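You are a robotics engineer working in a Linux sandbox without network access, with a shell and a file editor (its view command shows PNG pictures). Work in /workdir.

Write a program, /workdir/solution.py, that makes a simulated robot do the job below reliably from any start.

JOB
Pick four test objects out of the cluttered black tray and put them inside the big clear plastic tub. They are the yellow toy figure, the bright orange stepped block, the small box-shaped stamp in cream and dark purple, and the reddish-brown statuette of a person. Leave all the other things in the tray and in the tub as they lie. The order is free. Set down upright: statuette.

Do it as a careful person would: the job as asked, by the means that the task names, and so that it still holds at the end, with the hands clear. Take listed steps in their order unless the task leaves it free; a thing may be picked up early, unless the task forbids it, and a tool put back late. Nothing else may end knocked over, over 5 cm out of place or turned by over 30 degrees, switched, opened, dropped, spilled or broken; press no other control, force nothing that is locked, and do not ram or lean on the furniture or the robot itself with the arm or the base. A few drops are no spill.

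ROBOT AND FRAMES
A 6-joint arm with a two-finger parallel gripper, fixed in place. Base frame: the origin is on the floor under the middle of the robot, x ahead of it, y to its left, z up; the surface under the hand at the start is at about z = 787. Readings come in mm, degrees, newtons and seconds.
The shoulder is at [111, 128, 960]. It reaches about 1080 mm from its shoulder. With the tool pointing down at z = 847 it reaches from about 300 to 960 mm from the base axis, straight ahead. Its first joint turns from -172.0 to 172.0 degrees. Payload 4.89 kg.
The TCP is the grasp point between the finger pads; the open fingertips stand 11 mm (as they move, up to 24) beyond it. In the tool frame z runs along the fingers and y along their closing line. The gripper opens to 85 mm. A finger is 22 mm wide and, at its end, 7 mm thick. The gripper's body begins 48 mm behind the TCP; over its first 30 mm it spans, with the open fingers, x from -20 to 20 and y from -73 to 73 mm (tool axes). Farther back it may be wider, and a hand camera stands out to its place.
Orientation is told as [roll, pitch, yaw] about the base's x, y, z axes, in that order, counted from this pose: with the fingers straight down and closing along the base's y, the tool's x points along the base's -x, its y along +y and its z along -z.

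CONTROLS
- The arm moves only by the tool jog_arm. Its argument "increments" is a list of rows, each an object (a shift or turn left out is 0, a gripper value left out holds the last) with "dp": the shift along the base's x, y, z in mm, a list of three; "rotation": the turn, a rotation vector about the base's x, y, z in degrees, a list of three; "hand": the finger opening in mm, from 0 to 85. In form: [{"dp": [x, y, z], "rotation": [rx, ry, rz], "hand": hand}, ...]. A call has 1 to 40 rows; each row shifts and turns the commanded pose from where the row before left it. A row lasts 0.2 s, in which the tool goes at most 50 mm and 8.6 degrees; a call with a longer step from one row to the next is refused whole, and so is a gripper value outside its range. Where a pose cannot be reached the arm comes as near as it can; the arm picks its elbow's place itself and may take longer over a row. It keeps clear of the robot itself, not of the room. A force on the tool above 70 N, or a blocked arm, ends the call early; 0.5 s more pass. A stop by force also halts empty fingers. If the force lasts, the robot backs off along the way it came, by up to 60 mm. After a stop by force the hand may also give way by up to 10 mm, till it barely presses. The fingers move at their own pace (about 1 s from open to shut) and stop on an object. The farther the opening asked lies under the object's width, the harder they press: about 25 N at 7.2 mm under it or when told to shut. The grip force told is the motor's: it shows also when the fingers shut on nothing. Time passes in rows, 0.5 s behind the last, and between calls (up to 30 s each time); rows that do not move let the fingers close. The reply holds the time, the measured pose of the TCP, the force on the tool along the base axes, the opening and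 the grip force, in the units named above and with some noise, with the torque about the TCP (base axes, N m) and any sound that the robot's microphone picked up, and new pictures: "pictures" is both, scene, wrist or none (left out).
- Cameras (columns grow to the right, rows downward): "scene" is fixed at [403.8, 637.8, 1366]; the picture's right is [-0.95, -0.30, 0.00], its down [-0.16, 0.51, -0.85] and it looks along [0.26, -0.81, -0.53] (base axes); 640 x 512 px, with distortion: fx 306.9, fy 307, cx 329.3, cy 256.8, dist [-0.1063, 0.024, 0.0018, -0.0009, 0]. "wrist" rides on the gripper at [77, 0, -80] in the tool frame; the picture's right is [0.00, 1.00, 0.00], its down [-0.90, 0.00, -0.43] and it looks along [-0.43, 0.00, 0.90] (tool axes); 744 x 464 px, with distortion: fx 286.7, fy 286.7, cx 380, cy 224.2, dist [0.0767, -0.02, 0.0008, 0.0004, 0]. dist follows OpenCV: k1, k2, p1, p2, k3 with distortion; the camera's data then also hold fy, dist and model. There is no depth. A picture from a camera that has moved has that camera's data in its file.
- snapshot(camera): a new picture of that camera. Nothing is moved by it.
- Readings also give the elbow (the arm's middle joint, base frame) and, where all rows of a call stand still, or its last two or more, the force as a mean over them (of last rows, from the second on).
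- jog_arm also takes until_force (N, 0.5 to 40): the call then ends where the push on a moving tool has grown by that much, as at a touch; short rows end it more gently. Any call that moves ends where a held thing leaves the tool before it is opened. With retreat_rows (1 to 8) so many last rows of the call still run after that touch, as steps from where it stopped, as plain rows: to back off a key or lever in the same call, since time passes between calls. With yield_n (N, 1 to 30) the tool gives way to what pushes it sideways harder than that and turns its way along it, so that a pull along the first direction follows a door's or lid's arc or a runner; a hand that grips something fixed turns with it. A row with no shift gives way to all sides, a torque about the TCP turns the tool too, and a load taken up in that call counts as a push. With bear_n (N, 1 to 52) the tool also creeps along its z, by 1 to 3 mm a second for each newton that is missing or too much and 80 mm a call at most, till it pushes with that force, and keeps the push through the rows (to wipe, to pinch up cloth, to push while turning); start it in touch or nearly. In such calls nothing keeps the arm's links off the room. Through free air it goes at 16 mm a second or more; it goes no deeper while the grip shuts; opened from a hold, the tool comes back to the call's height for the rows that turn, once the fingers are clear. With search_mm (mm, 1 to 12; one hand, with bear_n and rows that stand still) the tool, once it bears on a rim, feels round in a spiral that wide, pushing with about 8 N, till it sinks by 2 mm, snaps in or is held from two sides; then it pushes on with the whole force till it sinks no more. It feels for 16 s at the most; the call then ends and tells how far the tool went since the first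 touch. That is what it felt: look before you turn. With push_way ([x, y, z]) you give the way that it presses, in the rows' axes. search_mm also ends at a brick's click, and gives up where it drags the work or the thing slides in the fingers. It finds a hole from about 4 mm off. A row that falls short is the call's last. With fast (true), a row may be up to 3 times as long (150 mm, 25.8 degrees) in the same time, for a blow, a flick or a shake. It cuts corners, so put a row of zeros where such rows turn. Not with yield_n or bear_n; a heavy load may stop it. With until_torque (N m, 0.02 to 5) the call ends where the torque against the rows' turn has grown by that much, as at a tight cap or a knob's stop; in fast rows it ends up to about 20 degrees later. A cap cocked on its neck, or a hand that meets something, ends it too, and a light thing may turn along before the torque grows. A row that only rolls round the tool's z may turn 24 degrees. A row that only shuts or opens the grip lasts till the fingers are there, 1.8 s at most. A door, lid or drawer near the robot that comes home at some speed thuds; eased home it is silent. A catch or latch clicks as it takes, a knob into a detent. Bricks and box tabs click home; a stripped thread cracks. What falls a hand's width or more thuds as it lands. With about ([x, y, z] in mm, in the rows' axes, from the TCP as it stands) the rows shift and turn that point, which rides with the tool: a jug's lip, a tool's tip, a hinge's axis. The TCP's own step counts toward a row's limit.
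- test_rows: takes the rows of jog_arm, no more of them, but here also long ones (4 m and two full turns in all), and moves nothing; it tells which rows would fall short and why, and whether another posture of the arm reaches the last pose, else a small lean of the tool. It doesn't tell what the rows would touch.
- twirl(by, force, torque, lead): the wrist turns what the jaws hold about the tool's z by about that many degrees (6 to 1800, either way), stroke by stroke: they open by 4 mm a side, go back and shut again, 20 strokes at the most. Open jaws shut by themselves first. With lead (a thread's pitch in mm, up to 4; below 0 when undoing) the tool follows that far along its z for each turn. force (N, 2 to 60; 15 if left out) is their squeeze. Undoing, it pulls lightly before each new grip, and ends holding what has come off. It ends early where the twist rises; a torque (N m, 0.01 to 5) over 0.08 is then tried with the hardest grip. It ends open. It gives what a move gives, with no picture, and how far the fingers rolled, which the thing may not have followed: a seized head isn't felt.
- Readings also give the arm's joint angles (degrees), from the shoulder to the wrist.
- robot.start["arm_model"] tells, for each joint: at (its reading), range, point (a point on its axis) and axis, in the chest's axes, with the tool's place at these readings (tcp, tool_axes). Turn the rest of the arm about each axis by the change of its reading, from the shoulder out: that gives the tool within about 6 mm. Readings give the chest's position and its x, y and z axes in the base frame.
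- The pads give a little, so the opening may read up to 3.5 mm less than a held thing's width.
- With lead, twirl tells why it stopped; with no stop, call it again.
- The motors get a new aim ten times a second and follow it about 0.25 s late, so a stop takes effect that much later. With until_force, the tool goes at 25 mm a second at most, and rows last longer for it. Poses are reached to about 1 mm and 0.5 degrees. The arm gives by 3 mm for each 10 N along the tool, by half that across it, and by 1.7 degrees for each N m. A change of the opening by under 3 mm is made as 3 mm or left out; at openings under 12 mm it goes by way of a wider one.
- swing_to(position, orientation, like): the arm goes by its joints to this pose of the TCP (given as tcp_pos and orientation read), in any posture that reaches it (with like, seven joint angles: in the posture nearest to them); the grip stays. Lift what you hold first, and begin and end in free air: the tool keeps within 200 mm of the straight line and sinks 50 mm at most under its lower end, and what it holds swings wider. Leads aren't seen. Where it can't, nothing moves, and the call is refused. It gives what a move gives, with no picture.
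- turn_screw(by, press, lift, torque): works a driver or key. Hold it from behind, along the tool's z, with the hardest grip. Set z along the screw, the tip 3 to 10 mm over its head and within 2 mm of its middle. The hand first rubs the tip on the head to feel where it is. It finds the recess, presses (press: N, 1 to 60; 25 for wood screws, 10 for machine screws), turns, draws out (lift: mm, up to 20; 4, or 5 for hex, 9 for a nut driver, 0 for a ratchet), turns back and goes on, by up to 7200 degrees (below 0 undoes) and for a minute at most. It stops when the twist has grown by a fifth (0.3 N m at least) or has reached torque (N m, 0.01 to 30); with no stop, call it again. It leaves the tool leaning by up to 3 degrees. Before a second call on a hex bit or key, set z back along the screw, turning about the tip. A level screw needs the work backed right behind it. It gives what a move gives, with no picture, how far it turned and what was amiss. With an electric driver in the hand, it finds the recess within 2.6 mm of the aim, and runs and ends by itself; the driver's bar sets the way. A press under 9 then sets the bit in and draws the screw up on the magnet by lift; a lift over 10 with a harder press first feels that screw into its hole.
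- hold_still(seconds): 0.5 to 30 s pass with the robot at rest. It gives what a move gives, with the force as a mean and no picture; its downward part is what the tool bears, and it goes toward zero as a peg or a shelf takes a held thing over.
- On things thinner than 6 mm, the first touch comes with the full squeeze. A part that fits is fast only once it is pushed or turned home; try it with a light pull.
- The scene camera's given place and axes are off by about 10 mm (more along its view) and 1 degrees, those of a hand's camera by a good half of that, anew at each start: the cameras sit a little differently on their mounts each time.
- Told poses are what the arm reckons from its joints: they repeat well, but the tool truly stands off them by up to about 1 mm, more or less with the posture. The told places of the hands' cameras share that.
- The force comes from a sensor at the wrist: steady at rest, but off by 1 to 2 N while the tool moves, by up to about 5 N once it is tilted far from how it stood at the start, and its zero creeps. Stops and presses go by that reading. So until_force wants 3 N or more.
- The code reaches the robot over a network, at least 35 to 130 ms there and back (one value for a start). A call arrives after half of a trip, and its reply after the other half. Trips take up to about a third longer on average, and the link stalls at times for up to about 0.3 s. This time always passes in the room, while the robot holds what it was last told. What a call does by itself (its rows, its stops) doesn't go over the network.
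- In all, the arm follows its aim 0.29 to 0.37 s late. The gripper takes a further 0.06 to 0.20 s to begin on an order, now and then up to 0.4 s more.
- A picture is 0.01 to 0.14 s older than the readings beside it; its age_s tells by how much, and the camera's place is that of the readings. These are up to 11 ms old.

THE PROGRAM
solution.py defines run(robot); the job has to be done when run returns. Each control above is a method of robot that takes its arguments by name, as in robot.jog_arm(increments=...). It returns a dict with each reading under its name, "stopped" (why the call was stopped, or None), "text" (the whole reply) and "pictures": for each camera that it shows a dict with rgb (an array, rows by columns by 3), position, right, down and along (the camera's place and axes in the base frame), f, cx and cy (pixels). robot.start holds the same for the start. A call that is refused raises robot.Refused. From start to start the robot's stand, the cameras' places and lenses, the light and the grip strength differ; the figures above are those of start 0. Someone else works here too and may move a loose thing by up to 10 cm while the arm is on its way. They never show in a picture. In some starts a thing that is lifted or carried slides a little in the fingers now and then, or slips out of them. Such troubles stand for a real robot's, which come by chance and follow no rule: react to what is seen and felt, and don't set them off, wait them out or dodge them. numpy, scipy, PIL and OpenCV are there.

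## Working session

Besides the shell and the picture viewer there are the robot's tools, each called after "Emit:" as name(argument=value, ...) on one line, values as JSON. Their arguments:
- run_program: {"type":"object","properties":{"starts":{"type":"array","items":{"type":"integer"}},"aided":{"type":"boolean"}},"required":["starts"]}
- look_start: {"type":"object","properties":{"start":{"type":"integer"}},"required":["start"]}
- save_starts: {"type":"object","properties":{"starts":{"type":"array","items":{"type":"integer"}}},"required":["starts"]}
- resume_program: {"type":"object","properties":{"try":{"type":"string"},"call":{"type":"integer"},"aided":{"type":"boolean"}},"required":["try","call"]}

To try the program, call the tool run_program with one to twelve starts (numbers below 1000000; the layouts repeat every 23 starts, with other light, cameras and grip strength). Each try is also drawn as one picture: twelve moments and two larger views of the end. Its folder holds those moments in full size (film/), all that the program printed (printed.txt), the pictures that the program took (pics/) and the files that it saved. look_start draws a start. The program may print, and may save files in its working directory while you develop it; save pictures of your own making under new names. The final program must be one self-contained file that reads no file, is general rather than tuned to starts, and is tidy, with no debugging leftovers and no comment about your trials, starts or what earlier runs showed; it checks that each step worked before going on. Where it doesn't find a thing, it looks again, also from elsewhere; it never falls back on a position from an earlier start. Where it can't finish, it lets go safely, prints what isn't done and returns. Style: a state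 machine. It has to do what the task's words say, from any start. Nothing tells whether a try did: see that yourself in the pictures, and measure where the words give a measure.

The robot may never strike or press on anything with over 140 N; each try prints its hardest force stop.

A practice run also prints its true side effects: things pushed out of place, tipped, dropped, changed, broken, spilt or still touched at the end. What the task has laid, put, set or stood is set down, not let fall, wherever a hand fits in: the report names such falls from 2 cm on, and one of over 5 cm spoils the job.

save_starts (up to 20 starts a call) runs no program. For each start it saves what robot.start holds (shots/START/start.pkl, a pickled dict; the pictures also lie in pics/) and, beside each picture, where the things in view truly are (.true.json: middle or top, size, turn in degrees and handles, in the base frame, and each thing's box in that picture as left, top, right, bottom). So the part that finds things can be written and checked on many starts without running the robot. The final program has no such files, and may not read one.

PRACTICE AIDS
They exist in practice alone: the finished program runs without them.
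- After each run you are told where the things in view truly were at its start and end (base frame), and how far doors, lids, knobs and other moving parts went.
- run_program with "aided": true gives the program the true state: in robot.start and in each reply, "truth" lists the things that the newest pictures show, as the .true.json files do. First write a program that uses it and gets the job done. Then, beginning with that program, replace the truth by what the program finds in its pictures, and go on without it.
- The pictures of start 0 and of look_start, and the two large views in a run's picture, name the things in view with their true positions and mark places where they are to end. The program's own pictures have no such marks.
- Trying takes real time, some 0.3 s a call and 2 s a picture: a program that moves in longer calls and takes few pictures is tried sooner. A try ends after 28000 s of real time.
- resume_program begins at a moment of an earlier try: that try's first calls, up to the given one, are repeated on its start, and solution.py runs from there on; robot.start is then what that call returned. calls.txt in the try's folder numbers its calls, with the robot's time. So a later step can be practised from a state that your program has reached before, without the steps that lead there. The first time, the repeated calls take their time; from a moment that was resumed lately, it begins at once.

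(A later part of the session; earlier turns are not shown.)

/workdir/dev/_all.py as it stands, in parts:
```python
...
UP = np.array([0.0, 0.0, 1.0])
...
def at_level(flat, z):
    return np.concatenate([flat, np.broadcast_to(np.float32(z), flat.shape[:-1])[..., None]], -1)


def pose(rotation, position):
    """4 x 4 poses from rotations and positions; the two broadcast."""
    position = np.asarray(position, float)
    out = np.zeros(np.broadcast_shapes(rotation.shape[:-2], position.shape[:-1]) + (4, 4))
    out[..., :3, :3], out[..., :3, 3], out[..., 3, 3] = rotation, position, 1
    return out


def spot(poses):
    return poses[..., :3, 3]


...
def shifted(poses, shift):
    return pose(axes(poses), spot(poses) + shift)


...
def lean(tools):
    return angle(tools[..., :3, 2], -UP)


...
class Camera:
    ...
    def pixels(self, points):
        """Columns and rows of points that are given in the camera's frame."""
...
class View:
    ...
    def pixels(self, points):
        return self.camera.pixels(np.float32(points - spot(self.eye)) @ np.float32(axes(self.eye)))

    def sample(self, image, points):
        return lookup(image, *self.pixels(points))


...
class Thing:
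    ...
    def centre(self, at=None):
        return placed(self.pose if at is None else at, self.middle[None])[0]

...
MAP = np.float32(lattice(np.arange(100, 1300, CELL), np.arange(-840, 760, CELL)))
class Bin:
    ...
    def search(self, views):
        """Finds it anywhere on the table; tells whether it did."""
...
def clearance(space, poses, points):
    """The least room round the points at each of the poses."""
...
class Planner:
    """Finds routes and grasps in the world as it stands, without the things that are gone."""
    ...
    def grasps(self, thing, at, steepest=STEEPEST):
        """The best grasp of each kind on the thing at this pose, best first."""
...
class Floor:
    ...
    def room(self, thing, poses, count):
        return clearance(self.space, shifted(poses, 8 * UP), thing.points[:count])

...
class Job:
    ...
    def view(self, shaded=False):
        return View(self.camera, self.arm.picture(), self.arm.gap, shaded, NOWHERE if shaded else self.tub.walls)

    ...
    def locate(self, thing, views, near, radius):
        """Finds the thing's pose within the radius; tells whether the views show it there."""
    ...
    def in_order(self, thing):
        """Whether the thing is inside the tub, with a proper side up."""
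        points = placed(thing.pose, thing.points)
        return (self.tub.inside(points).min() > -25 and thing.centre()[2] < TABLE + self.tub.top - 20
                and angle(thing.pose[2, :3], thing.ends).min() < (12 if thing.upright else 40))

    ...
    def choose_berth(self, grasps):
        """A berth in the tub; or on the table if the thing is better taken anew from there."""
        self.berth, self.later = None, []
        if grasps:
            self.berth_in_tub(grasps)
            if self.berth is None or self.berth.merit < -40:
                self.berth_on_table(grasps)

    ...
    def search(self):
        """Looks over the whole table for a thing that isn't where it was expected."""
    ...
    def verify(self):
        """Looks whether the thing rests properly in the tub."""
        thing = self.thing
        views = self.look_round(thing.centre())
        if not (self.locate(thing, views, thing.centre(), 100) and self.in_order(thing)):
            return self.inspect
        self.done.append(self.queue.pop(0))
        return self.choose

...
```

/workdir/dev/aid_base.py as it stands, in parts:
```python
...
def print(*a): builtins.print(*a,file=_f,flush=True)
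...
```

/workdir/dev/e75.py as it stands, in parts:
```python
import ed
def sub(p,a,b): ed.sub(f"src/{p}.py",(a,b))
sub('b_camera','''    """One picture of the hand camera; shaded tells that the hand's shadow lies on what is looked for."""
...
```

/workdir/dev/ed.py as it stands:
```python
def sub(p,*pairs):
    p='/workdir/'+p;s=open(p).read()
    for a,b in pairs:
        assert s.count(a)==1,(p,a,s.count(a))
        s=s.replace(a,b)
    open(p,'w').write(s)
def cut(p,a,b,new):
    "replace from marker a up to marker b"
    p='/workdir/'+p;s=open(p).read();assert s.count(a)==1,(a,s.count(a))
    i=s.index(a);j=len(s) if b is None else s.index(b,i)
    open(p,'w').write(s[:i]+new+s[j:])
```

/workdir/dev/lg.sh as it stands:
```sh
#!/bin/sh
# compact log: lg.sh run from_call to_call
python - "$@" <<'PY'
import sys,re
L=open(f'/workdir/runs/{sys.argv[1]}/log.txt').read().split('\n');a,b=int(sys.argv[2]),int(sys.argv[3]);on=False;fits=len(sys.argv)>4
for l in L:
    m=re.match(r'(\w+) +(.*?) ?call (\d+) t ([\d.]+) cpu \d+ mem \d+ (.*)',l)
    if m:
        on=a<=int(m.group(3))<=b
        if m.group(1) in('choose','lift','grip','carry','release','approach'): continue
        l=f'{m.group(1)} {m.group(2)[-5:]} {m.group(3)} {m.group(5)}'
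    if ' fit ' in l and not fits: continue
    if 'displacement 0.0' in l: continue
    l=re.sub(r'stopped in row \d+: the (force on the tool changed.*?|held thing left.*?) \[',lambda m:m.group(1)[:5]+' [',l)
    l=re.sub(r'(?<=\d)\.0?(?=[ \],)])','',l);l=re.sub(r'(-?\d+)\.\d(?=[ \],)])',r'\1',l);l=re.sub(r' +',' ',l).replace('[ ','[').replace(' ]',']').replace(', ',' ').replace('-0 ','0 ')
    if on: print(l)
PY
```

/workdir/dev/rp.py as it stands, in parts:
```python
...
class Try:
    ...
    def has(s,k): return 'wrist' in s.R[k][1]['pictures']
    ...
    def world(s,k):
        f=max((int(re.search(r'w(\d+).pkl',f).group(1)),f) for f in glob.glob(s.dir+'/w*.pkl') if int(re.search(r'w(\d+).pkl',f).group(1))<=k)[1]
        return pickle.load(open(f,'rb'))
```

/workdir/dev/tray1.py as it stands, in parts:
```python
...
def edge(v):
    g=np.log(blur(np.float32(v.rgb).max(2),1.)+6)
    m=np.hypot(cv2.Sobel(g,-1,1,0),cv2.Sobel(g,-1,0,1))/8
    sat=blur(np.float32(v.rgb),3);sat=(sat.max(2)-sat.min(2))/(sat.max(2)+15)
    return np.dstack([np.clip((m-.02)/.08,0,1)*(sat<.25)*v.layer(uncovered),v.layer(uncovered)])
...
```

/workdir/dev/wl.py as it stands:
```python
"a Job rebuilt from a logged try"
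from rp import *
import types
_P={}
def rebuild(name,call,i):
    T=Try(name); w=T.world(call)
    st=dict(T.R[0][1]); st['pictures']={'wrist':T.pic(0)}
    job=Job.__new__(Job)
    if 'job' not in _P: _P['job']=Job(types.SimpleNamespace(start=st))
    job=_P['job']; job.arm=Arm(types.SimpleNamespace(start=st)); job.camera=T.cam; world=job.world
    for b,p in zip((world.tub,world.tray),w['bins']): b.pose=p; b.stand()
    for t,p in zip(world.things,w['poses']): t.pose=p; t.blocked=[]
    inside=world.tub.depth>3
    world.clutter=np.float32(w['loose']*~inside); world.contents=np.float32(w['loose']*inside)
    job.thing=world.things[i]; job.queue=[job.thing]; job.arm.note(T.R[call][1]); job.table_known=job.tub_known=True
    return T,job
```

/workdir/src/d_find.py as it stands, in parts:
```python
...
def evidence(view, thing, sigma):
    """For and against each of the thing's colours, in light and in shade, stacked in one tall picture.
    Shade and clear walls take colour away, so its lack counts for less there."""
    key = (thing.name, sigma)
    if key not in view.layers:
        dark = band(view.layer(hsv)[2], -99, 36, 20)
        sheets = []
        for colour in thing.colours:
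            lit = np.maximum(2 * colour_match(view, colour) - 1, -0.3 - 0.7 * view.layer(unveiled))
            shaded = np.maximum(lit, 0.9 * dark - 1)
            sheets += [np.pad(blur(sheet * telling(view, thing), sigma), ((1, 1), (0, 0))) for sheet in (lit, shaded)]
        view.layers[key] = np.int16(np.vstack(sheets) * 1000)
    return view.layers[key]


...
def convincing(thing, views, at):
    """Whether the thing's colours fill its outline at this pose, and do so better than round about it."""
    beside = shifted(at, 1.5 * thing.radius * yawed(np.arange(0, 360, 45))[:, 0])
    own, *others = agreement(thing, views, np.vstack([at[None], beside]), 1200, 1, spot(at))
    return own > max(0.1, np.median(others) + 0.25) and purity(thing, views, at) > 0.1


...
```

```bash
cd /workdir; sed -i 's/-0.3 - 0.7 \* view.layer(unveiled)/-0.2 - 0.8 * view.layer(unveiled)/; s/np.median(others) + 0.25/np.median(others) + 0.42/' src/d_find.py; dev/lg.sh 028_start72 17 400 | grep -v "^ located True" | cut -c1-150 | head -150; sed -n 215,346p src/f_plan.py
```

```text
plan block 17 [739 26 983 0 0 -160] gap 85.2
 grasp 26 [752 55 863 0 0 -5] hold [5 0 22 0 180 0] w 33 o 53 berth 12 [723 -187 850 0 0 -162] room [11] [-1]
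aim block 23 [752 54 982 0 0 -4] gap 33.2
 grasp 26 [752 54 982 0 0 -4] hold [6 0 24 0 -176 0] w 33 o 53 berth 12 [721 -188 852 1 -3 -162] room [11] [-1]
 held [746 54 957 0 -3 -4] true ([747 55 956] -94 0)
 stop 25 PRACTICE DROP [726 -147 1018] [0 1 0] gap 0.0
aim block 26 [726 -147 1038 1 -3 -136] gap 0.0
 grasp 26 [752 54 982 0 0 -4] hold [6 0 24 0 -176 0] w 33 o 53 berth 12 [721 -188 852 1 -3 -162] room [11] [-1]
 held [731 -143 1033 0 -1 -135] true ([780 -183 807] -178 90)
recover block 27 [726 -147 1058 1 -3 -136] gap 0.0
inspect block 32 [751 -211 1052 0 0 70] gap 84.8
plan block 36 [824 -227 966 0 0 100] gap 84.8
 grasp -69 [758 -218 820 0 0 88] hold [23 -13 34 -69 -69 -69] w 51 o 65 berth -78 [823 -431 820 0 0 20] room [12] [5]
drag block 47 [409 -414 988 0 0 70] gap 84.8
 drag -> approach 0s
 stop 50 force [757 -217 842] [0 0 0] gap 66.0
inspect block 51 [758 -218 874 0 0 88] gap 66.0
plan block 56 [768 -243 966 0 0 50] gap 84.8
 grasp -80 [761 -206 829 0 0 90] hold [20 -22 22 -69 -69 -69] w 57 o 77 berth -87 [835 -429 829 0 0 19] room [12] [7]
drag block 56 [768 -243 966 0 0 50] gap 84.8
 drag -> approach 0s
 stop 59 force [761 -206 838] [-1 1 1] gap 76.8
inspect block 60 [761 -206 883 0 0 90] gap 76.8
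plan block 65 [791 -240 965 0 0 80] gap 84.8
 grasp -87 [761 -206 813 0 0 90] hold [20 -6 22 -69 -69 -69] w 57 o 67 berth -94 [812 -411 813 0 0 -79] room [5] [11]
drag block 65 [791 -240 965 0 0 80] gap 84.8
 drag -> approach 0s
 stop 68 force [761 -205 840] [0 1 1] gap 66.8
inspect block 69 [761 -206 867 0 0 90] gap 66.8
plan block 74 [824 -226 965 0 0 100] gap 84.8
 grasp -92 [758 -217 826 0 0 89] hold [23 -19 34 -69 -69 -69] w 51 o 61 berth -100 [823 -429 826 0 0 18] room [11] [6]
drag block 74 [824 -226 965 0 0 100] gap 84.8
 drag -> approach 0s
 stop 77 force [758 -217 840] [-1 1 2] gap 62.1
inspect block 78 [758 -218 880 0 0 89] gap 62.1
plan block 83 [768 -243 967 0 0 50] gap 84.8
 grasp -103 [761 -206 829 0 0 90] hold [20 -22 22 -69 -69 -69] w 57 o 77 berth -111 [835 -429 829 0 0 19] room [12] [7]
drag block 83 [768 -243 967 0 0 50] gap 84.8
 drag -> approach 0s
 stop 86 force [761 -206 837] [0 1 0] gap 76.8
inspect block 87 [761 -206 884 0 0 90] gap 76.8
plan block 92 [791 -240 966 0 0 80] gap 84.8
 grasp -105 [758 -218 816 0 0 90] hold [23 -9 34 -69 -69 -69] w 51 o 71 berth -114 [825 -431 816 0 0 26] room [11] [5]
drag block 92 [791 -240 966 0 0 80] gap 84.8
 drag -> approach 0s
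 stop 95 force [758 -217 838] [-1 2 1] gap 72.1
inspect block 96 [758 -218 870 0 0 89] gap 72.1
plan block 101 [823 -224 966 0 0 100] gap 84.8
 grasp -111 [761 -206 813 0 0 89] hold [20 -6 22 -69 -69 -69] w 57 o 67 berth -125 [831 -411 813 0 0 -74] room [3] [3]
drag block 101 [823 -224 966 0 0 100] gap 84.8
 drag -> approach 0s
aim block 107 [761 -206 970 0 0 89] gap 56.8
 grasp -111 [761 -206 970 0 0 89] hold [20 -6 22 -69 -69 -69] w 57 o 67 berth -125 [830 -411 813 0 0 -74] room [3] [3]
 held [782 -183 963 -1 -126 126] true ([782 -183 964] 175 90)
aim block 108 [830 -410 956 0 0 -74] gap 56.8
 grasp -111 [830 -410 956 0 0 -74] hold [20 -6 22 -69 -69 -69] w 57 o 67 berth -125 [830 -411 813 0 0 -74] room [3] [3]
 held [816 -437 949 -89 -12 12] true ([817 -439 950] 29 90)
set_down block 108 [830 -410 956 0 0 -74] gap 56.8
 stop 111 force [830 -410 813] [0 1 0] gap 56.8
 plays [11 5 20 28]
 left 0.90 taken 0.62 ([817 -438 807] 27 90)
verify block 115 [830 -410 858 0 0 -74] gap 68.3
inspect igure 120 [768 -556 972 -6 -8 -210] gap 85.2
plan igure 125 [747 109 969 0 0 -160] gap 85.2
 grasp 6 [739 137 821 0 0 -3] hold [-28 0 -3 0 180 0] w 75 o 85 berth -3 [742 -407 808 0 0 -137] room [1] [13]
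aim igure 131 [739 137 942 0 0 -3] gap 75.7
 grasp 6 [739 137 942 0 0 -3] hold [-28 0 -2 0 180 -0] w 75 o 85 berth -3 [742 -406 808 0 0 -137] room [1] [13]
 held [767 136 944 0 0 -2] true ([769 135 944] -93 0)
aim igure 132 [742 -406 962 0 0 -137] gap 72.1
 grasp 6 [742 -406 962 0 0 -137] hold [-18 0 3 -1 177 -0] w 75 o 85 berth -3 [735 -413 815 -2 2 -136] room [1] [13]
 held [727 -418 957 3 0 -138] true ([726 -420 957] 133 3)
set_down igure 132 [742 -406 962 0 0 -137] gap 72.1
 stop 135 force [735 -413 820] [0 1 1] gap 71.6
 plays [11 5 13 13]
 left 0.78 taken 0.68 ([717 -427 816] 133 13)
verify igure 140 [738 -412 865 -1 3 -136] gap 83.1
inspect stamp 145 [741 -486 967 0 0 80] gap 83.1
plan stamp 149 [740 -24 967 0 0 -160] gap 83.1
 grasp -2 [750 3 848 0 0 -1] hold [7 0 26 0 180 0] w 60 o 70 berth -18 [707 -197 835 0 0 -150] room [3] [1]
aim stamp 155 [749 3 970 0 0 -0] gap 60.0
 grasp -2 [749 3 970 0 0 -0] hold [7 0 26 0 -180 0] w 60 o 70 berth -18 [707 -197 835 0 0 -149] room [3] [1]
 held [742 3 943 0 0 -0] true ([741 3 943] 89 92)
aim stamp 156 [708 -196 999 0 0 -149] gap 60.0
 grasp -2 [708 -196 999 0 0 -149] hold [9 0 30 0 -176 0] w 60 o 70 berth -21 [709 -194 838 2 -3 -147] room [4] [-1]
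 held [715 -193 968 -4 -1 -149] true ([715 -193 969] -59 88)
set_down stamp 156 [708 -196 999 0 0 -149] gap 60.0
 stop 159 force [708 -194 837] [0 1 0] gap 60.0
 plays [11 5 20 25]
 left 0.80 taken 0.15 ([717 -189 808] -57 92)
verify stamp 163 [706 -196 882 2 -3 -147] gap 70.7
inspect uette 168 [723 -259 967 0 0 80] gap 84.8
plan uette 172 [950 263 966 5 -14 -150] gap 84.8
 grasp 29 [953 295 874 0 -30 0] hold [19 0 27 0 150 0] w 29 o 49 berth 13 [928 -417 861 8 -29 15] room [11] [17]
aim uette 178 [954 295 979 0 -30 0] gap 29.6
 grasp 29 [954 295 979 0 -30 0] hold [15 0 28 0 147 -0] w 29 o 49 berth 13 [924 -418 862 8 -32 15] room [11] [17]
 held [936 295 951 0 2 0] true ([934 295 951] -90 0)
 stop 180 PRACTICE DROP [655 77 1018] [-1 1 -0] gap 0.0
aim uette 181 [656 77 1038 3 -30 5] gap 0.0
 grasp 29 [954 295 979 0 -30 0] hold [15 0 28 0 147 -0] w 29 o 49 berth 13 [924 -418 862 8 -32 15] room [11] [17]
 held [639 76 1030 0 2 5] true ([782 88 827] -122 97)
recover uette 182 [656 77 1058 3 -30 5] gap 0.0
inspect uette 187 [665 8 1053 0 0 70] gap 84.8
plan uette 191 [763 72 976 0 0 -140] gap 84.8
 grasp 0 [766 98 857 20 32 148] hold [-27 0 -22 155 0 90] w 69 o 85 berth -11 [548 -197 808 -60 0 90] room [51] [13]
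 displacement 36 purity 0.18 ([782 88 827] -122 97)
inspect uette 197 [794 80 901 20 32 148] gap 84.8
plan uette 202 [767 20 968 0 0 40] gap 84.8
 grasp -4 [767 98 857 19 32 149] hold [-27 0 -22 155 0 90] w 69 o 85 berth -15 [548 -197 808 -60 0 90] room [51] [13]
 displacement 38 purity 0.17 ([782 88 827] -122 97)
inspect uette 206 [795 80 901 19 32 149] gap 84.8
plan uette 211 [793 29 969 0 0 70] gap 84.8
 grasp -12 [766 98 857 20 32 148] hold [-27 0 -22 155 0 90] w 69 o 85 berth -23 [548 -197 808 -60 0 90] room [51] [13]
aim uette 217 [766 99 962 20 32 148] gap 68.9
 grasp -12 [766 99 962 20 32 148] hold [-26 0 -20 -157 0 -87] w 69 o 85 berth -23 [548 -198 810 -58 0 89] room [51] [13]
 held [781 89 934 27 92 -23] true ([782 88 932] -122 97)
 stop 219 PRACTICE DROP [623 41 1008] [0 0 0] gap 0.0
aim uette 220 [624 42 1028 -8 21 127] gap 0.0
 grasp -12 [766 99 962 20 32 148] hold [-26 0 -20 -157 0 -87] w 69 o 85 berth -23 [548 -198 810 -58 0 89] room [51] [13]
 held [637 15 1034 11 69 -57] true ([593 42 826] 86 105)
recover uette 221 [623 42 1048 -8 21 127] gap 0.0
inspect uette 226 [651 -42 1053 0 0 70] gap 84.8
plan uette 230 [593 35 978 0 0 -140] gap 84.8
 grasp -9 [595 53 868 44 -4 85] hold [0 35 -21 90 -90 52] w 57 o 67 berth -20 [525 -223 809 46 -39 -130] room [41] [59]
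 sidestep [0 0 0]
aim uette 237 [596 53 989 44 -4 85] gap 57.1
 grasp -9 [596 53 989 44 -4 85] hold [-1 38 -19 90 -89 51] w 57 o 67 berth -20 [524 -226 811 46 -40 -130] room [41] [59]
 held [595 44 947 104 -4 -4] true ([595 43 947] 85 105)
aim uette 239 [525 -226 950 46 -39 -130] gap 56.8
 grasp -9 [525 -226 950 46 -39 -130] hold [0 42 -22 89 -86 55] w 57 o 67 berth -20 [521 -228 808 50 -40 -128] room [41] [59]
 held [553 -193 970 0 3 138] true ([552 -193 969] 50 4)
set_down uette 239 [525 -226 950 46 -39 -130] gap 56.8
 stop 242 force [521 -227 809] [-1 2 -1] gap 56.8
 plays [11 5 20 28]
 left 0.95 taken 0.65 ([546 -196 831] 52 0)
inspect uette 246 [496 -259 830 50 -40 -128] gap 68.0
 located False ple stamp [717 -189 808 0 0 -148] true ([717 -189 808] -57 92)
plan uette 252 [525 -221 966 0 0 -180] gap 84.8
 grasp 32 [542 -194 852 0 0 52] hold [6 1 21 127 127 0] w 30 o 50 berth 20 [701 -331 855 0 0 -178] room [-1] [9]
 sidestep [0 0 0]
aim uette 258 [541 -194 1012 0 0 52] gap 30.4
 grasp 32 [541 -194 1012 0 0 52] hold [7 5 24 126 125 0] w 30 o 50 berth 20 [705 -332 858 -1 1 -179] room [-1] [11]
 held [550 -194 988 -1 1 142] true ([547 -197 991] 51 2)
aim uette 259 [705 -334 1024 -1 1 -179] gap 30.4
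 grasp 32 [705 -334 1024 -1 1 -179] hold [6 4 23 125 125 0] w 30 o 50 berth 20 [703 -331 857 -2 1 -178] room [-1] [11]
 held [701 -327 1000 0 0 -88] true ([703 -328 1002] -179 1)
set_down uette 259 [705 -334 1024 -1 1 -179] gap 30.4
 stop 262 force [702 -330 862] [-1 1 0] gap 30.4
 plays [11 5 20 32]
 left 0.81 taken 0.70 ([693 -325 840] -175 11)
verify uette 267 [704 -330 908 -2 1 -178] gap 41.1
                path = shifted(tools, steps[:, None])
                hand_room = clearance(space, path.reshape(-1, 4, 4), hand(0)).reshape(path.shape[:2]).min(0)
                usable = (hand_room > 2) & self.feasible(path, 4).all(0)
                grasps = self.grasps(thing, shifted(thing.pose, shift)) if usable.any() else []
                if grasps and grasps[0].merit > least:
                    merits = np.where(usable, handiness - tightness(hand_room), -np.inf)
                    merit = grasps[0].merit + merits.max() - tightness(room[1:]).mean() - norm(shift) / 20
                    found.append((merit, tools[merits.argmax()], shift))
        return max(found, key=lambda drag: drag[0])[1:] if found else None


def needs(berth):
    """The points that the thing and the hand take up at a berth."""
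    fingers = hand(berth.grasp.width + RELEASE)
    return np.vstack([placed(berth.pose, berth.thing.points[:150]),
                      placed(berth.pose @ berth.grasp.hold, fingers[fingers[:, 2] > -100])])


def clash(thing, poses, later):
    """How much the thing at each of the poses is in the way of the later berths."""
    total = np.zeros(len(poses))
    for berth in later:
        near = norm(spot(poses) - spot(berth.pose)) < thing.radius + 100
        total[near] += np.minimum(tightness(clearance(thing.distance, inverse(poses[near]), needs(berth)) - 2), 80)
    return total


class Floor:
    """A level floor on which things are to be set down; fence holds further heights to keep the hand above.
    Once a thing is held, the fingertips may touch the floor just before it does."""

    def __init__(self, planner, area, z, stride, held, fence=0):
        self.planner, self.z, self.spare = planner, z, -3 if held else 3
        self.space = Space(np.maximum(np.maximum(planner.firm, planner.loose), fence), window(MAP[area], 150))
        spots = MAP[::stride, ::stride][area[::stride, ::stride]]
        self.spots = spots[(self.space(at_level(spots, z + 8)) > 12) & (norm(spots - planner.arm.base[:2]) < 1060)]

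    def room(self, thing, poses, count):
        return clearance(self.space, shifted(poses, 8 * UP), thing.points[:count])

    def resting(self, thing, up):
        """The thing's free poses with this side up."""
        rotations = yawed(np.arange(0, 360, 10)) @ turn(shortest_turn(up, UP))
        poses = pose(rotations[:, None], at_level(self.spots, self.z - np.min(thing.skin @ up))).reshape(-1, 4, 4)
        for count in (12, 60):
            poses = poses[self.room(thing, poses, count) > -2]
        return poses

    def merits(self, thing, poses, grasp):
        tools, merits = poses @ grasp.hold, np.full(len(poses), -np.inf)
        used = self.planner.feasible(tools, 5)
        used[used] = self.planner.feasible(shifted(tools[used], 70 * UP))
        poses, tools, fingers = poses[used], tools[used], hand(grasp.width + RELEASE)
        hand_room = np.minimum(clearance(self.space, tools, fingers),
                               clearance(self.space, backed(tools, 25), fingers[::2]))
        merits[used] = (grasp.merit - tightness(self.room(thing, poses, 300)) - tightness(hand_room)
                        - 0.15 * lean(tools) - norm(spot(tools) - spot(grasp.tool)) / 150
                        - np.maximum(norm(spot(tools) - self.planner.arm.base) - 800, 0) / 25
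                        - sum(3 * lack(thing.moved(at, poses), 20) for at in thing.blocked))
        return merits

    def berths(self, thing, grasps, ups):
        """The best berths that differ in place or turn, best first."""
        found = {}
        for up in ups:
            fitting = sorted((grasp for grasp in grasps if settable(thing, grasp.hold, grasp.width, up, self.spare)),
                             key=lambda grasp: 0.25 * angle(grasp.hold[:3, 2], -up) - grasp.merit)[:6]
            poses = self.resting(thing, up) if fitting else None
            for grasp in fitting:
                merits = self.merits(thing, poses, grasp)
                for k in np.flatnonzero(merits > grasp.merit - 90):
                    heading = np.arctan2(*(axes(poses[k]) @ grasp.hold[:3, 1])[:2]) % np.pi
                    key = (*spot(poses[k])[:2] // 24, heading // 0.53)
                    if key not in found or found[key].merit < merits[k]:
                        found[key] = Berth(merits[k], thing, grasp, poses[k])
        return sorted(found.values(), key=lambda berth: -berth.merit)[:150]

    def adjusted(self, berth, later):
        """The berth moved to where it has the most room."""
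        def merits(poses):
            return self.merits(berth.thing, poses, berth.grasp) - clash(berth.thing, poses, later)

        poses, _ = climb(merits, berth.pose[None], [[5], [4], [4]] * LEVEL, 8, 40)
        return berth._replace(merit=self.merits(berth.thing, poses, berth.grasp)[0], pose=poses[0])

    def way_to(self, berth):
        grasp = berth.grasp
        return self.planner.route(grasp.tool, berth.pose @ grasp.hold, grasp.width, carried(berth.thing, grasp.hold))

    def stopovers(self, thing, grasps, up):
        """Berths with this side up from which the thing can be taken on, each with the merit of both steps."""
        amiss = angle(thing.rests[:, None], thing.ends).min(1)
        onward = amiss < max(angle(up, thing.ends).min() - 30, 1)
        berths, found = self.berths(thing, grasps, [up]), []
        while berths and len(found) < 5:
            berth = berths[0]
            if self.way_to(berth)[0] < BARRED:
                sequels = [grasp.merit - 0.7 * angle(grasp.hold[:3, 2], -rest) - 0.5 * degrees
                           for grasp in self.planner.grasps(thing, berth.pose)
                           for rest, degrees in zip(thing.rests[onward], amiss[onward])
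                           if settable(thing, grasp.hold, grasp.width, rest)]
                found.append((berth.merit + max(sequels, default=-300), berth))
            berths = [other for other in berths if norm(turn_vector(axes(other.pose) @ axes(berth.pose).T)) > 35]
        return found

    def pack(self, choices):
        """From lists of berths for things that follow each other, the first thing's berth that suits all best,
        and those that it leaves to the others; None if it has none."""
        sets, totals = np.zeros((1, 0), int), np.zeros(1)
        for k, berths in enumerate(choices):
            sums = totals[:, None] + [berth.merit for berth in berths]
            for j, earlier in enumerate(choices[:k]):
                poses = np.array([berth.pose for berth in earlier])
                sums -= np.array([clash(earlier[0].thing, poses, [berth]) for berth in berths]).T[sets[:, j]]
            best = np.argsort(-sums, None)[:8000]
            sets, totals = np.c_[sets[best // len(berths)], best % len(berths)], sums.ravel()[best]
        found = []
        for k in np.sort(np.unique(sets[:, 0], return_index=True)[1]):
            first, *later = [berths[i] for berths, i in zip(choices, sets[k])]
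            rest = totals[k] - first.merit + clash(first.thing, first.pose[None], later)[0]
            first = self.adjusted(first, later)
            rest -= clash(first.thing, first.pose[None], later)[0]
            cost = self.way_to(first)[0]
            if cost < BARRED:
                found.append((first.merit + rest - cost / 150, first, later))
            if len(found) == 8:
                break
        return max(found, key=lambda plan: plan[0])[1:] if found else (None, [])


def carried(thing, hold):
    return placed(inverse(hold), thing.points[:120])
```

View /workdir/runs/028_start72/film.png

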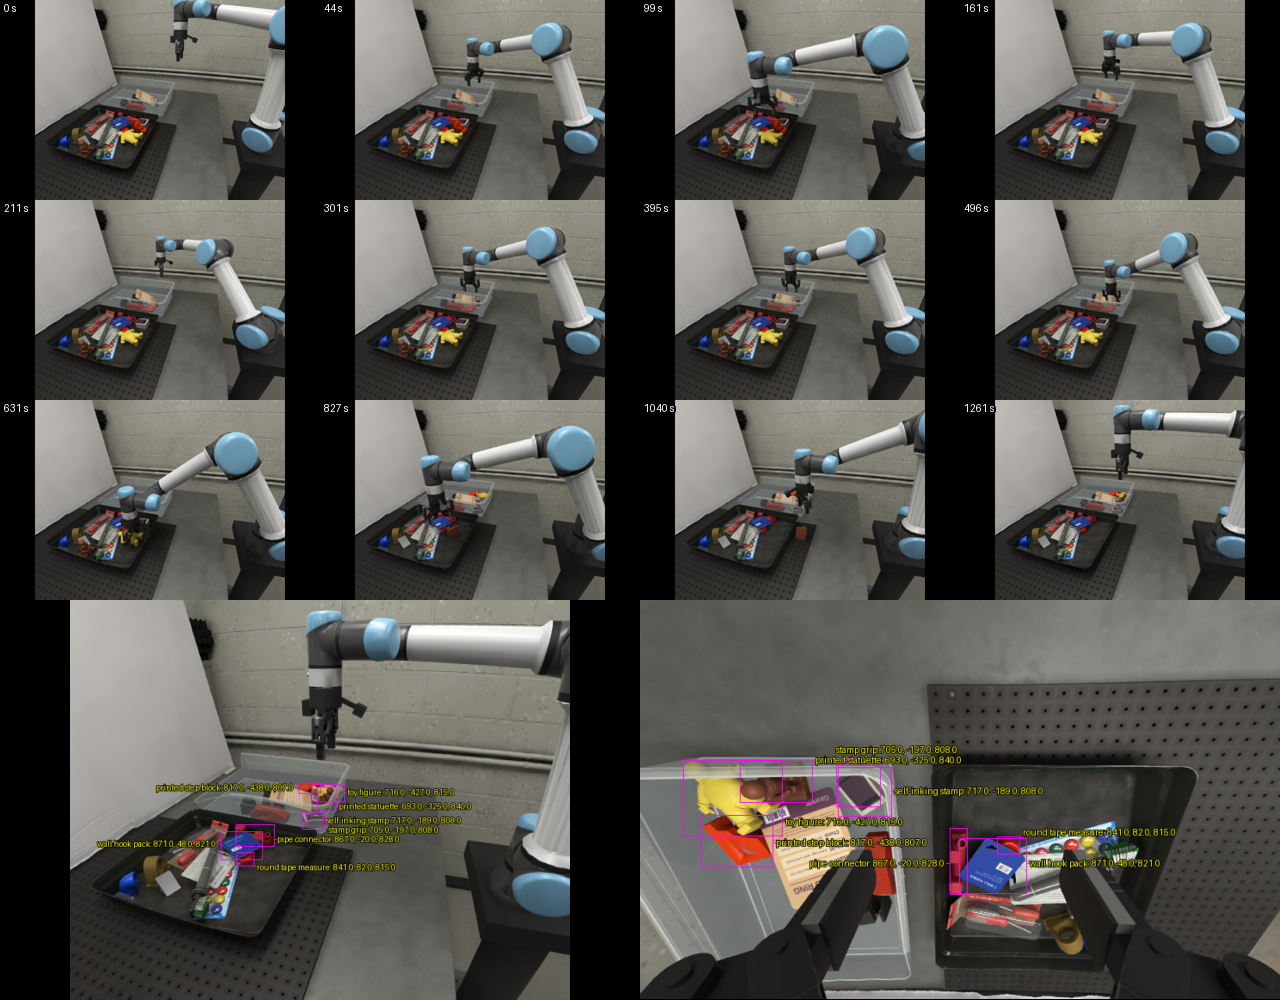

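```bash
cd /workdir/dev; cat > t72.py <<'E'
from wl import *
T=Try('028_start72')
def crop2(k,c,r=130):
    v=T.view(k);x,y=v.pixels(np.array([c],float));x,y=int(x[0]),int(y[0]);im=np.pad(v.rgb,((r,r),(r,r),(0,0)))
    return cv2.resize(np.uint8(255*(im[y:y+2*r,x:x+2*r]/255)**.7),(390,390),interpolation=cv2.INTER_CUBIC)
ks=[k for k in range(267,275) if T.has(k)][-6:]
print([k for k in range(262,285) if T.has(k)])
row=np.hstack([crop2(k,(693,-325,810),100) for k in (268,269,270,271) if T.has(k)])
maps=[]
for k in (17,36,252):
    w=T.world(k);H=np.maximum(w['loose'],w['firm'])[(620-100)//2:(1000-100)//2,(-520+840)//2:(-130+840)//2]
    im=cv2.applyColorMap(np.uint8(np.clip((H-787)/90*255,0,255)),cv2.COLORMAP_TURBO)[...,::-1]
    maps.append(cv2.resize(im,(390,390),interpolation=cv2.INTER_NEAREST))
v=T.view(10);P=at_level(MAP[(620-100)//2:(1000-100)//2,(-520+840)//2:(-130+840)//2],795)
def ortho(k): return cv2.resize(np.uint8(255*(T.view(k).sample(T.view(k).rgb,P)/255)**.7),(390,390))
maps.append(ortho(11))
r3=np.hstack([ortho(k) for k in (7,37,41,42)])
W=max(row.shape[1],1560);row=np.pad(row,((0,0),(0,W-row.shape[1]),(0,0)))
cv2.imwrite('o.png',np.vstack([row,np.hstack(maps),r3])[...,::-1])
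E
python t72.py; cat > sd.py <<'E'
import re,glob
for f in sorted(glob.glob('/workdir/runs/0[12]*/log.txt')):
    L=open(f).read().split('\n');goal=None
    for i,l in enumerate(L):
        m=re.search(r'berth \S+ \[ *(\S+) +(\S+) +(\S+)',l)
        if m: goal=[float(x) for x in m.groups()]
        if l.startswith('set_down') :
            stop=None;tr=None
            for l2 in L[i+1:i+12]:
                if re.match(r'(aim|inspect|recover|carry)',l2) : break
                m=re.search(r'stop.*?force.*?\[ *(\S+) +(\S+) +([^\s\]]+) *\]',l2)
                if m: stop=float(m.group(3))
                m=re.search(r'located True.*true \((\[.*?\]), (\S+), (\S+)\)',l2)
                if m: tr=m.groups();break
            if stop and tr: print(l.split(' call')[0][-5:],f.split('/')[3],round(stop-goal[2],1),eval(tr[0])[2],tr[2])
E
python sd.py > sd.txt; python - <<'E'
import collections
R=[l.split() for l in open('/workdir/dev/sd.txt')]
for n in('uette','igure','block','stamp'):
    r=sorted((float(x[2]),x[1][:3]+x[1][9:],x[4]) for x in R if x[0]==n)
    print(n,len(r),[a for a,_,_ in r[:3]],'...',r[len(r)//2][0],'...',r[-9:])
    print('   tilted',[(x[1][:3]+x[1][9:],x[2],x[4]) for x in R if x[0]==n and min(abs(float(x[4])-a) for a in (0,90,180))>3])
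E
```

```text
uette 58 [-5.2, -3.1, -2.6] ... 0.7 ... [(2.8, '01527', '0'), (3.1, '02876', '0'), (3.6, '01634', '0'), (3.9, '0241002', '0'), (4.2, '0106', '0'), (4.6, '01637', '0'), (5.4, '02872', '11'), (6.3, '0118', '0'), (7.6, '0101', '0')]
   tilted [('02872', '5.4', '11')]
igure 58 [-4.7, -4.6, -4.3] ... 1.0 ... [(3.7, '01844', '6'), (4.0, '01527', '1'), (4.3, '01742', '0'), (4.4, '0103', '2'), (5.7, '02872', '13'), (6.2, '01532', '8'), (6.9, '02060', '6'), (7.1, '01112', '173'), (9.0, '02670', '8')]
   tilted [('01112', '7.1', '173'), ('0118', '2.2', '174'), ('01532', '6.2', '8'), ('01741', '-0.5', '5'), ('01844', '3.7', '6'), ('02060', '6.9', '6'), ('02061', '3.5', '4'), ('02670', '9.0', '8'), ('02872', '5.7', '13')]
block 63 [-3.0, -1.4, -1.2] ... 2.6 ... [(5.7, '0241002', '0'), (5.9, '01528', '8'), (5.9, '01846', '90'), (6.1, '01847', '90'), (6.9, '02870', '7'), (8.7, '02874', '90'), (10.4, '01640', '0'), (15.1, '0101', '0'), (18.9, '0104', '0')]
   tilted [('01528', '5.9', '8'), ('02870', '6.9', '7')]
stamp 60 [-1.0, -1.0, -0.9] ... 1.3 ... [(4.2, '02666', '92'), (4.8, '02061', '93'), (5.1, '02063', '93'), (5.2, '0118', '93'), (5.5, '0241002', '92'), (5.7, '01640', '92'), (8.4, '01846', '92'), (9.1, '0105', '94'), (9.9, '01954', '86')]
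   tilted [('0105', '9.1', '94'), ('01954', '9.9', '86')]Traceback (most recent call last):
  File "/workdir/dev/t72.py", line 7, in <module>
    print([k for k in range(262,285) if T.has(k)])
                                        ~~~~~^^^
  File "/workdir/dev/rp.py", line 14, in has
    def has(s,k): return 'wrist' in s.R[k][1]['pictures']
                                    ~~~^^^
IndexError: list index out of range
```

View /workdir/dev/o.png

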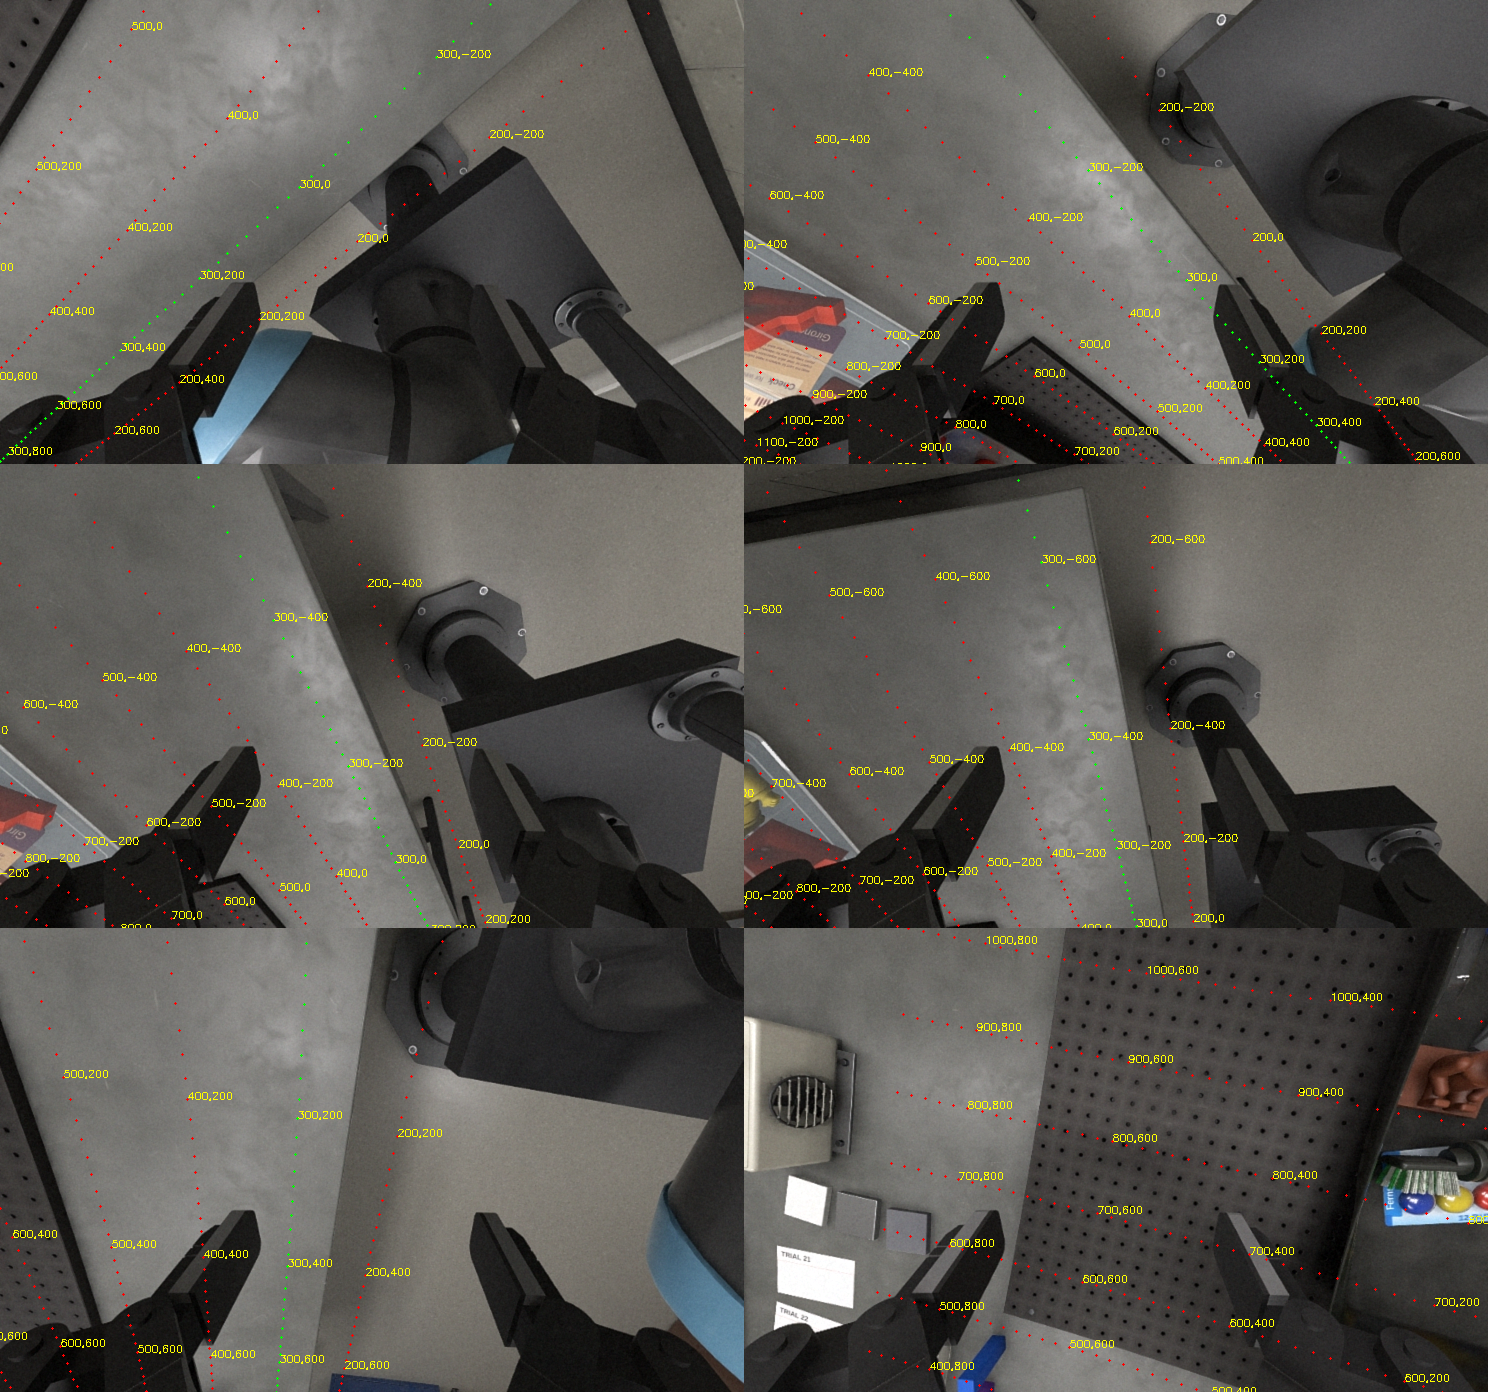

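```bash
cd /workdir/dev; rm o.png; sed -i '/^print/d' t72.py; python t72.py; ./lg.sh 028_start72 267 300 fits
```

```text
verify uette 267 [704 -330 908 -2 1 -178] gap 41.1
 fit statuette score 0.36 purity 0.46 [693 -324 840 7 -9 -83] True
 fit statuette score 0.36 purity 0.46 [693 -324 840 7 -9 -83] True
 located True statuette [693 -324 840 7 -9 -83] true ([693 -325 840] -175 11)
review uette 272 [724 -393 967 0 0 70] gap 85.2
 fit ped block score 0.88 purity 0.87 [818 -438 810 -89 -12 13] True
 fit ped block score 0.88 purity 0.87 [818 -438 809 -89 -13 12] True
 located True ped block [818 -438 806 -89 -13 13] true ([817 -438 807] 28 90)
 fit oy figure score 1.00 purity 0.85 [718 -425 814 -64 160 -8] True
 fit oy figure score 1.01 purity 0.85 [718 -425 815 11 -3 -135] True
 located True oy figure [718 -425 815 11 -3 -135] true ([716 -427 815] 134 11)
 fit ple stamp score 0.43 purity 0.56 [716 -189 809 0 0 -146] True
 fit ple stamp score 0.43 purity 0.56 [716 -189 808 0 0 -146] True
 located True ple stamp [716 -189 808 0 0 -146] true ([717 -189 808] -57 92)
 fit statuette score 0.60 purity 0.76 [693 -324 841 7 -7 -85] True
 fit statuette score 0.60 purity 0.75 [693 -324 841 7 -8 -85] True
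 located True statuette [693 -324 841 7 -7 -85] true ([693 -325 840] -175 11)
finish 279 [850 -184 1001 1 5 -10] gap 85.2
```

View /workdir/dev/o.png

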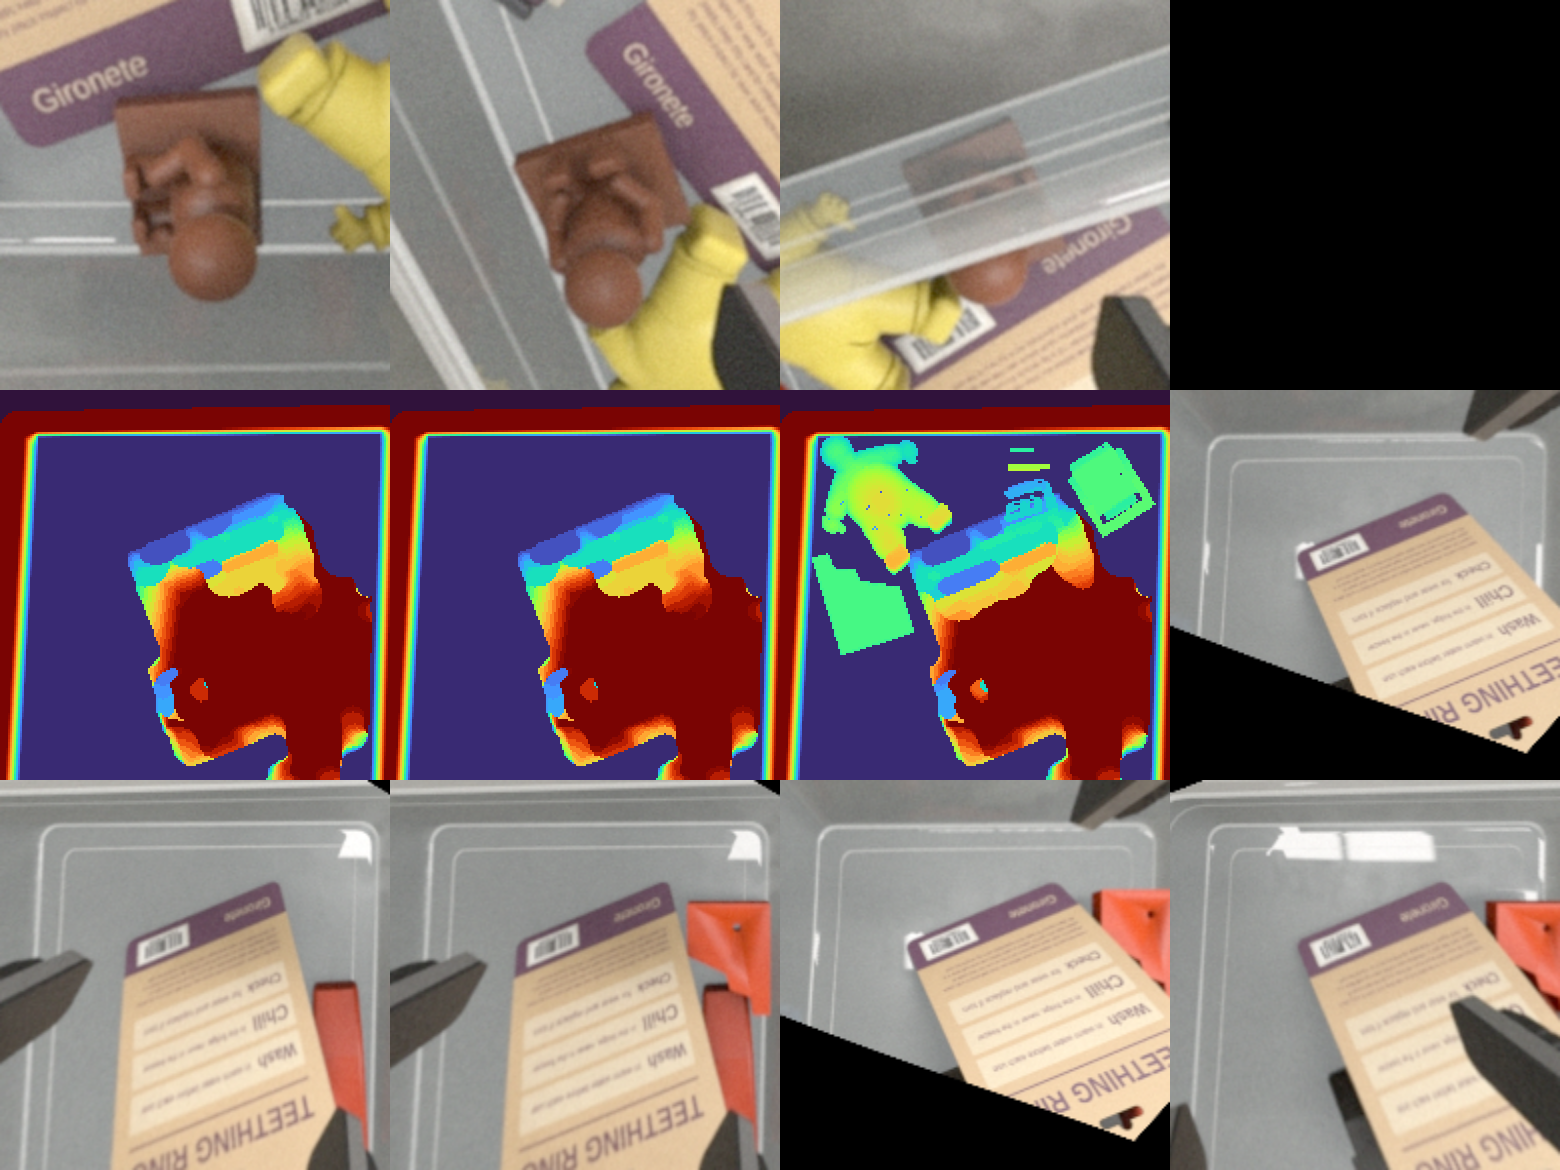

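```bash
cd /workdir/dev; cat > e72.py <<'E'
import ed
def sub(p,a,b): ed.sub(f"src/{p}.py",(a,b))
sub('f_plan','''        return clearance(self.space, shifted(poses, 8 * UP), thing.points[:count])
''','''        """The room round the thing at the poses; unless it has to stand upright, it may overlap a low edge."""
        return clearance(self.space, shifted(poses, (4.5 if thing.upright else 8) * UP), thing.points[:count])
''')
sub('g_job','(12 if thing.upright else 40))','(8 if thing.upright else 40))')
sub('g_job','''        if not (self.locate(thing, views, thing.centre(), 100) and self.in_order(thing)):
            return self.inspect
''','''        if not (self.locate(thing, views, thing.centre(), 100) and self.in_order(thing)):
            thing.blocked.append(self.berth.pose)
            return self.inspect
''')
E
cat > t72b.py <<'E'
from wl import *
import sys
def go(name,call):
    T,job=rebuild(name,call,3)
    th=job.thing
    job.choose_berth(Planner(job.arm,job.world,[th]).grasps(th,th.pose));b=job.berth
    print(name,call,round(b.merit),round(b.grasp.merit),np.round(spot(b.pose)),'lean',round(lean(b.pose@b.grasp.hold)),'room',job.floor.room(th,b.pose[None],300),job.floor.room(th,b.pose[None],2400),flush=True)
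for name in ['028_start72','028_start70','028_start71','028_start73','028_start74','028_start76','026_start64','026_start65','026_start66']:
    for l in open(f'/workdir/runs/{name}/log.txt'):
        m=re.match(r'plan .*uette call (\d+)',l)
        if m: last=int(m.group(1))
    go(name,last)
E
python t72b.py; python e72.py; echo; python t72b.py
```

```text
028_start72 252 20 32 [ 699. -325.  834.] lean 0 room [1.] [-1.]
028_start70 109 23 32 [ 758. -489.  834.] lean 15 room [11.] [9.]
028_start71 146 23 32 [ 652. -333.  834.] lean 15 room [7.] [4.]
028_start73 206 22 32 [ 657. -235.  834.] lean 15 room [7.] [7.]
028_start74 221 31 32 [ 656. -353.  834.] lean 0 room [11.] [8.]
028_start76 138 23 32 [ 655. -237.  834.] lean 15 room [7.] [6.]
026_start64 326 -9 6 [ 933. -438.  834.] lean 30 room [25.] [23.]
026_start65 102 27 32 [ 658. -335.  834.] lean 0 room [9.] [5.]
026_start66 202 20 25 [ 650. -319.  834.] lean 0 room [5.] [3.]

028_start72 252 18 32 [ 706. -333.  834.] lean 15 room [1.] [-1.]
028_start70 109 23 32 [ 758. -489.  834.] lean 15 room [11.] [9.]
028_start71 146 23 32 [ 653. -187.  834.] lean 15 room [7.] [7.]
028_start73 206 22 32 [ 657. -235.  834.] lean 15 room [7.] [7.]
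028_start74 221 30 32 [ 656. -357.  834.] lean 0 room [10.] [7.]
028_start76 138 23 32 [ 655. -237.  834.] lean 15 room [7.] [6.]
026_start64 326 -9 6 [ 933. -438.  834.] lean 30 room [25.] [23.]
026_start65 102 26 32 [ 654. -347.  834.] lean 0 room [7.] [5.]
026_start66 202 20 25 [ 651. -327.  834.] lean 0 room [5.] [3.]
```

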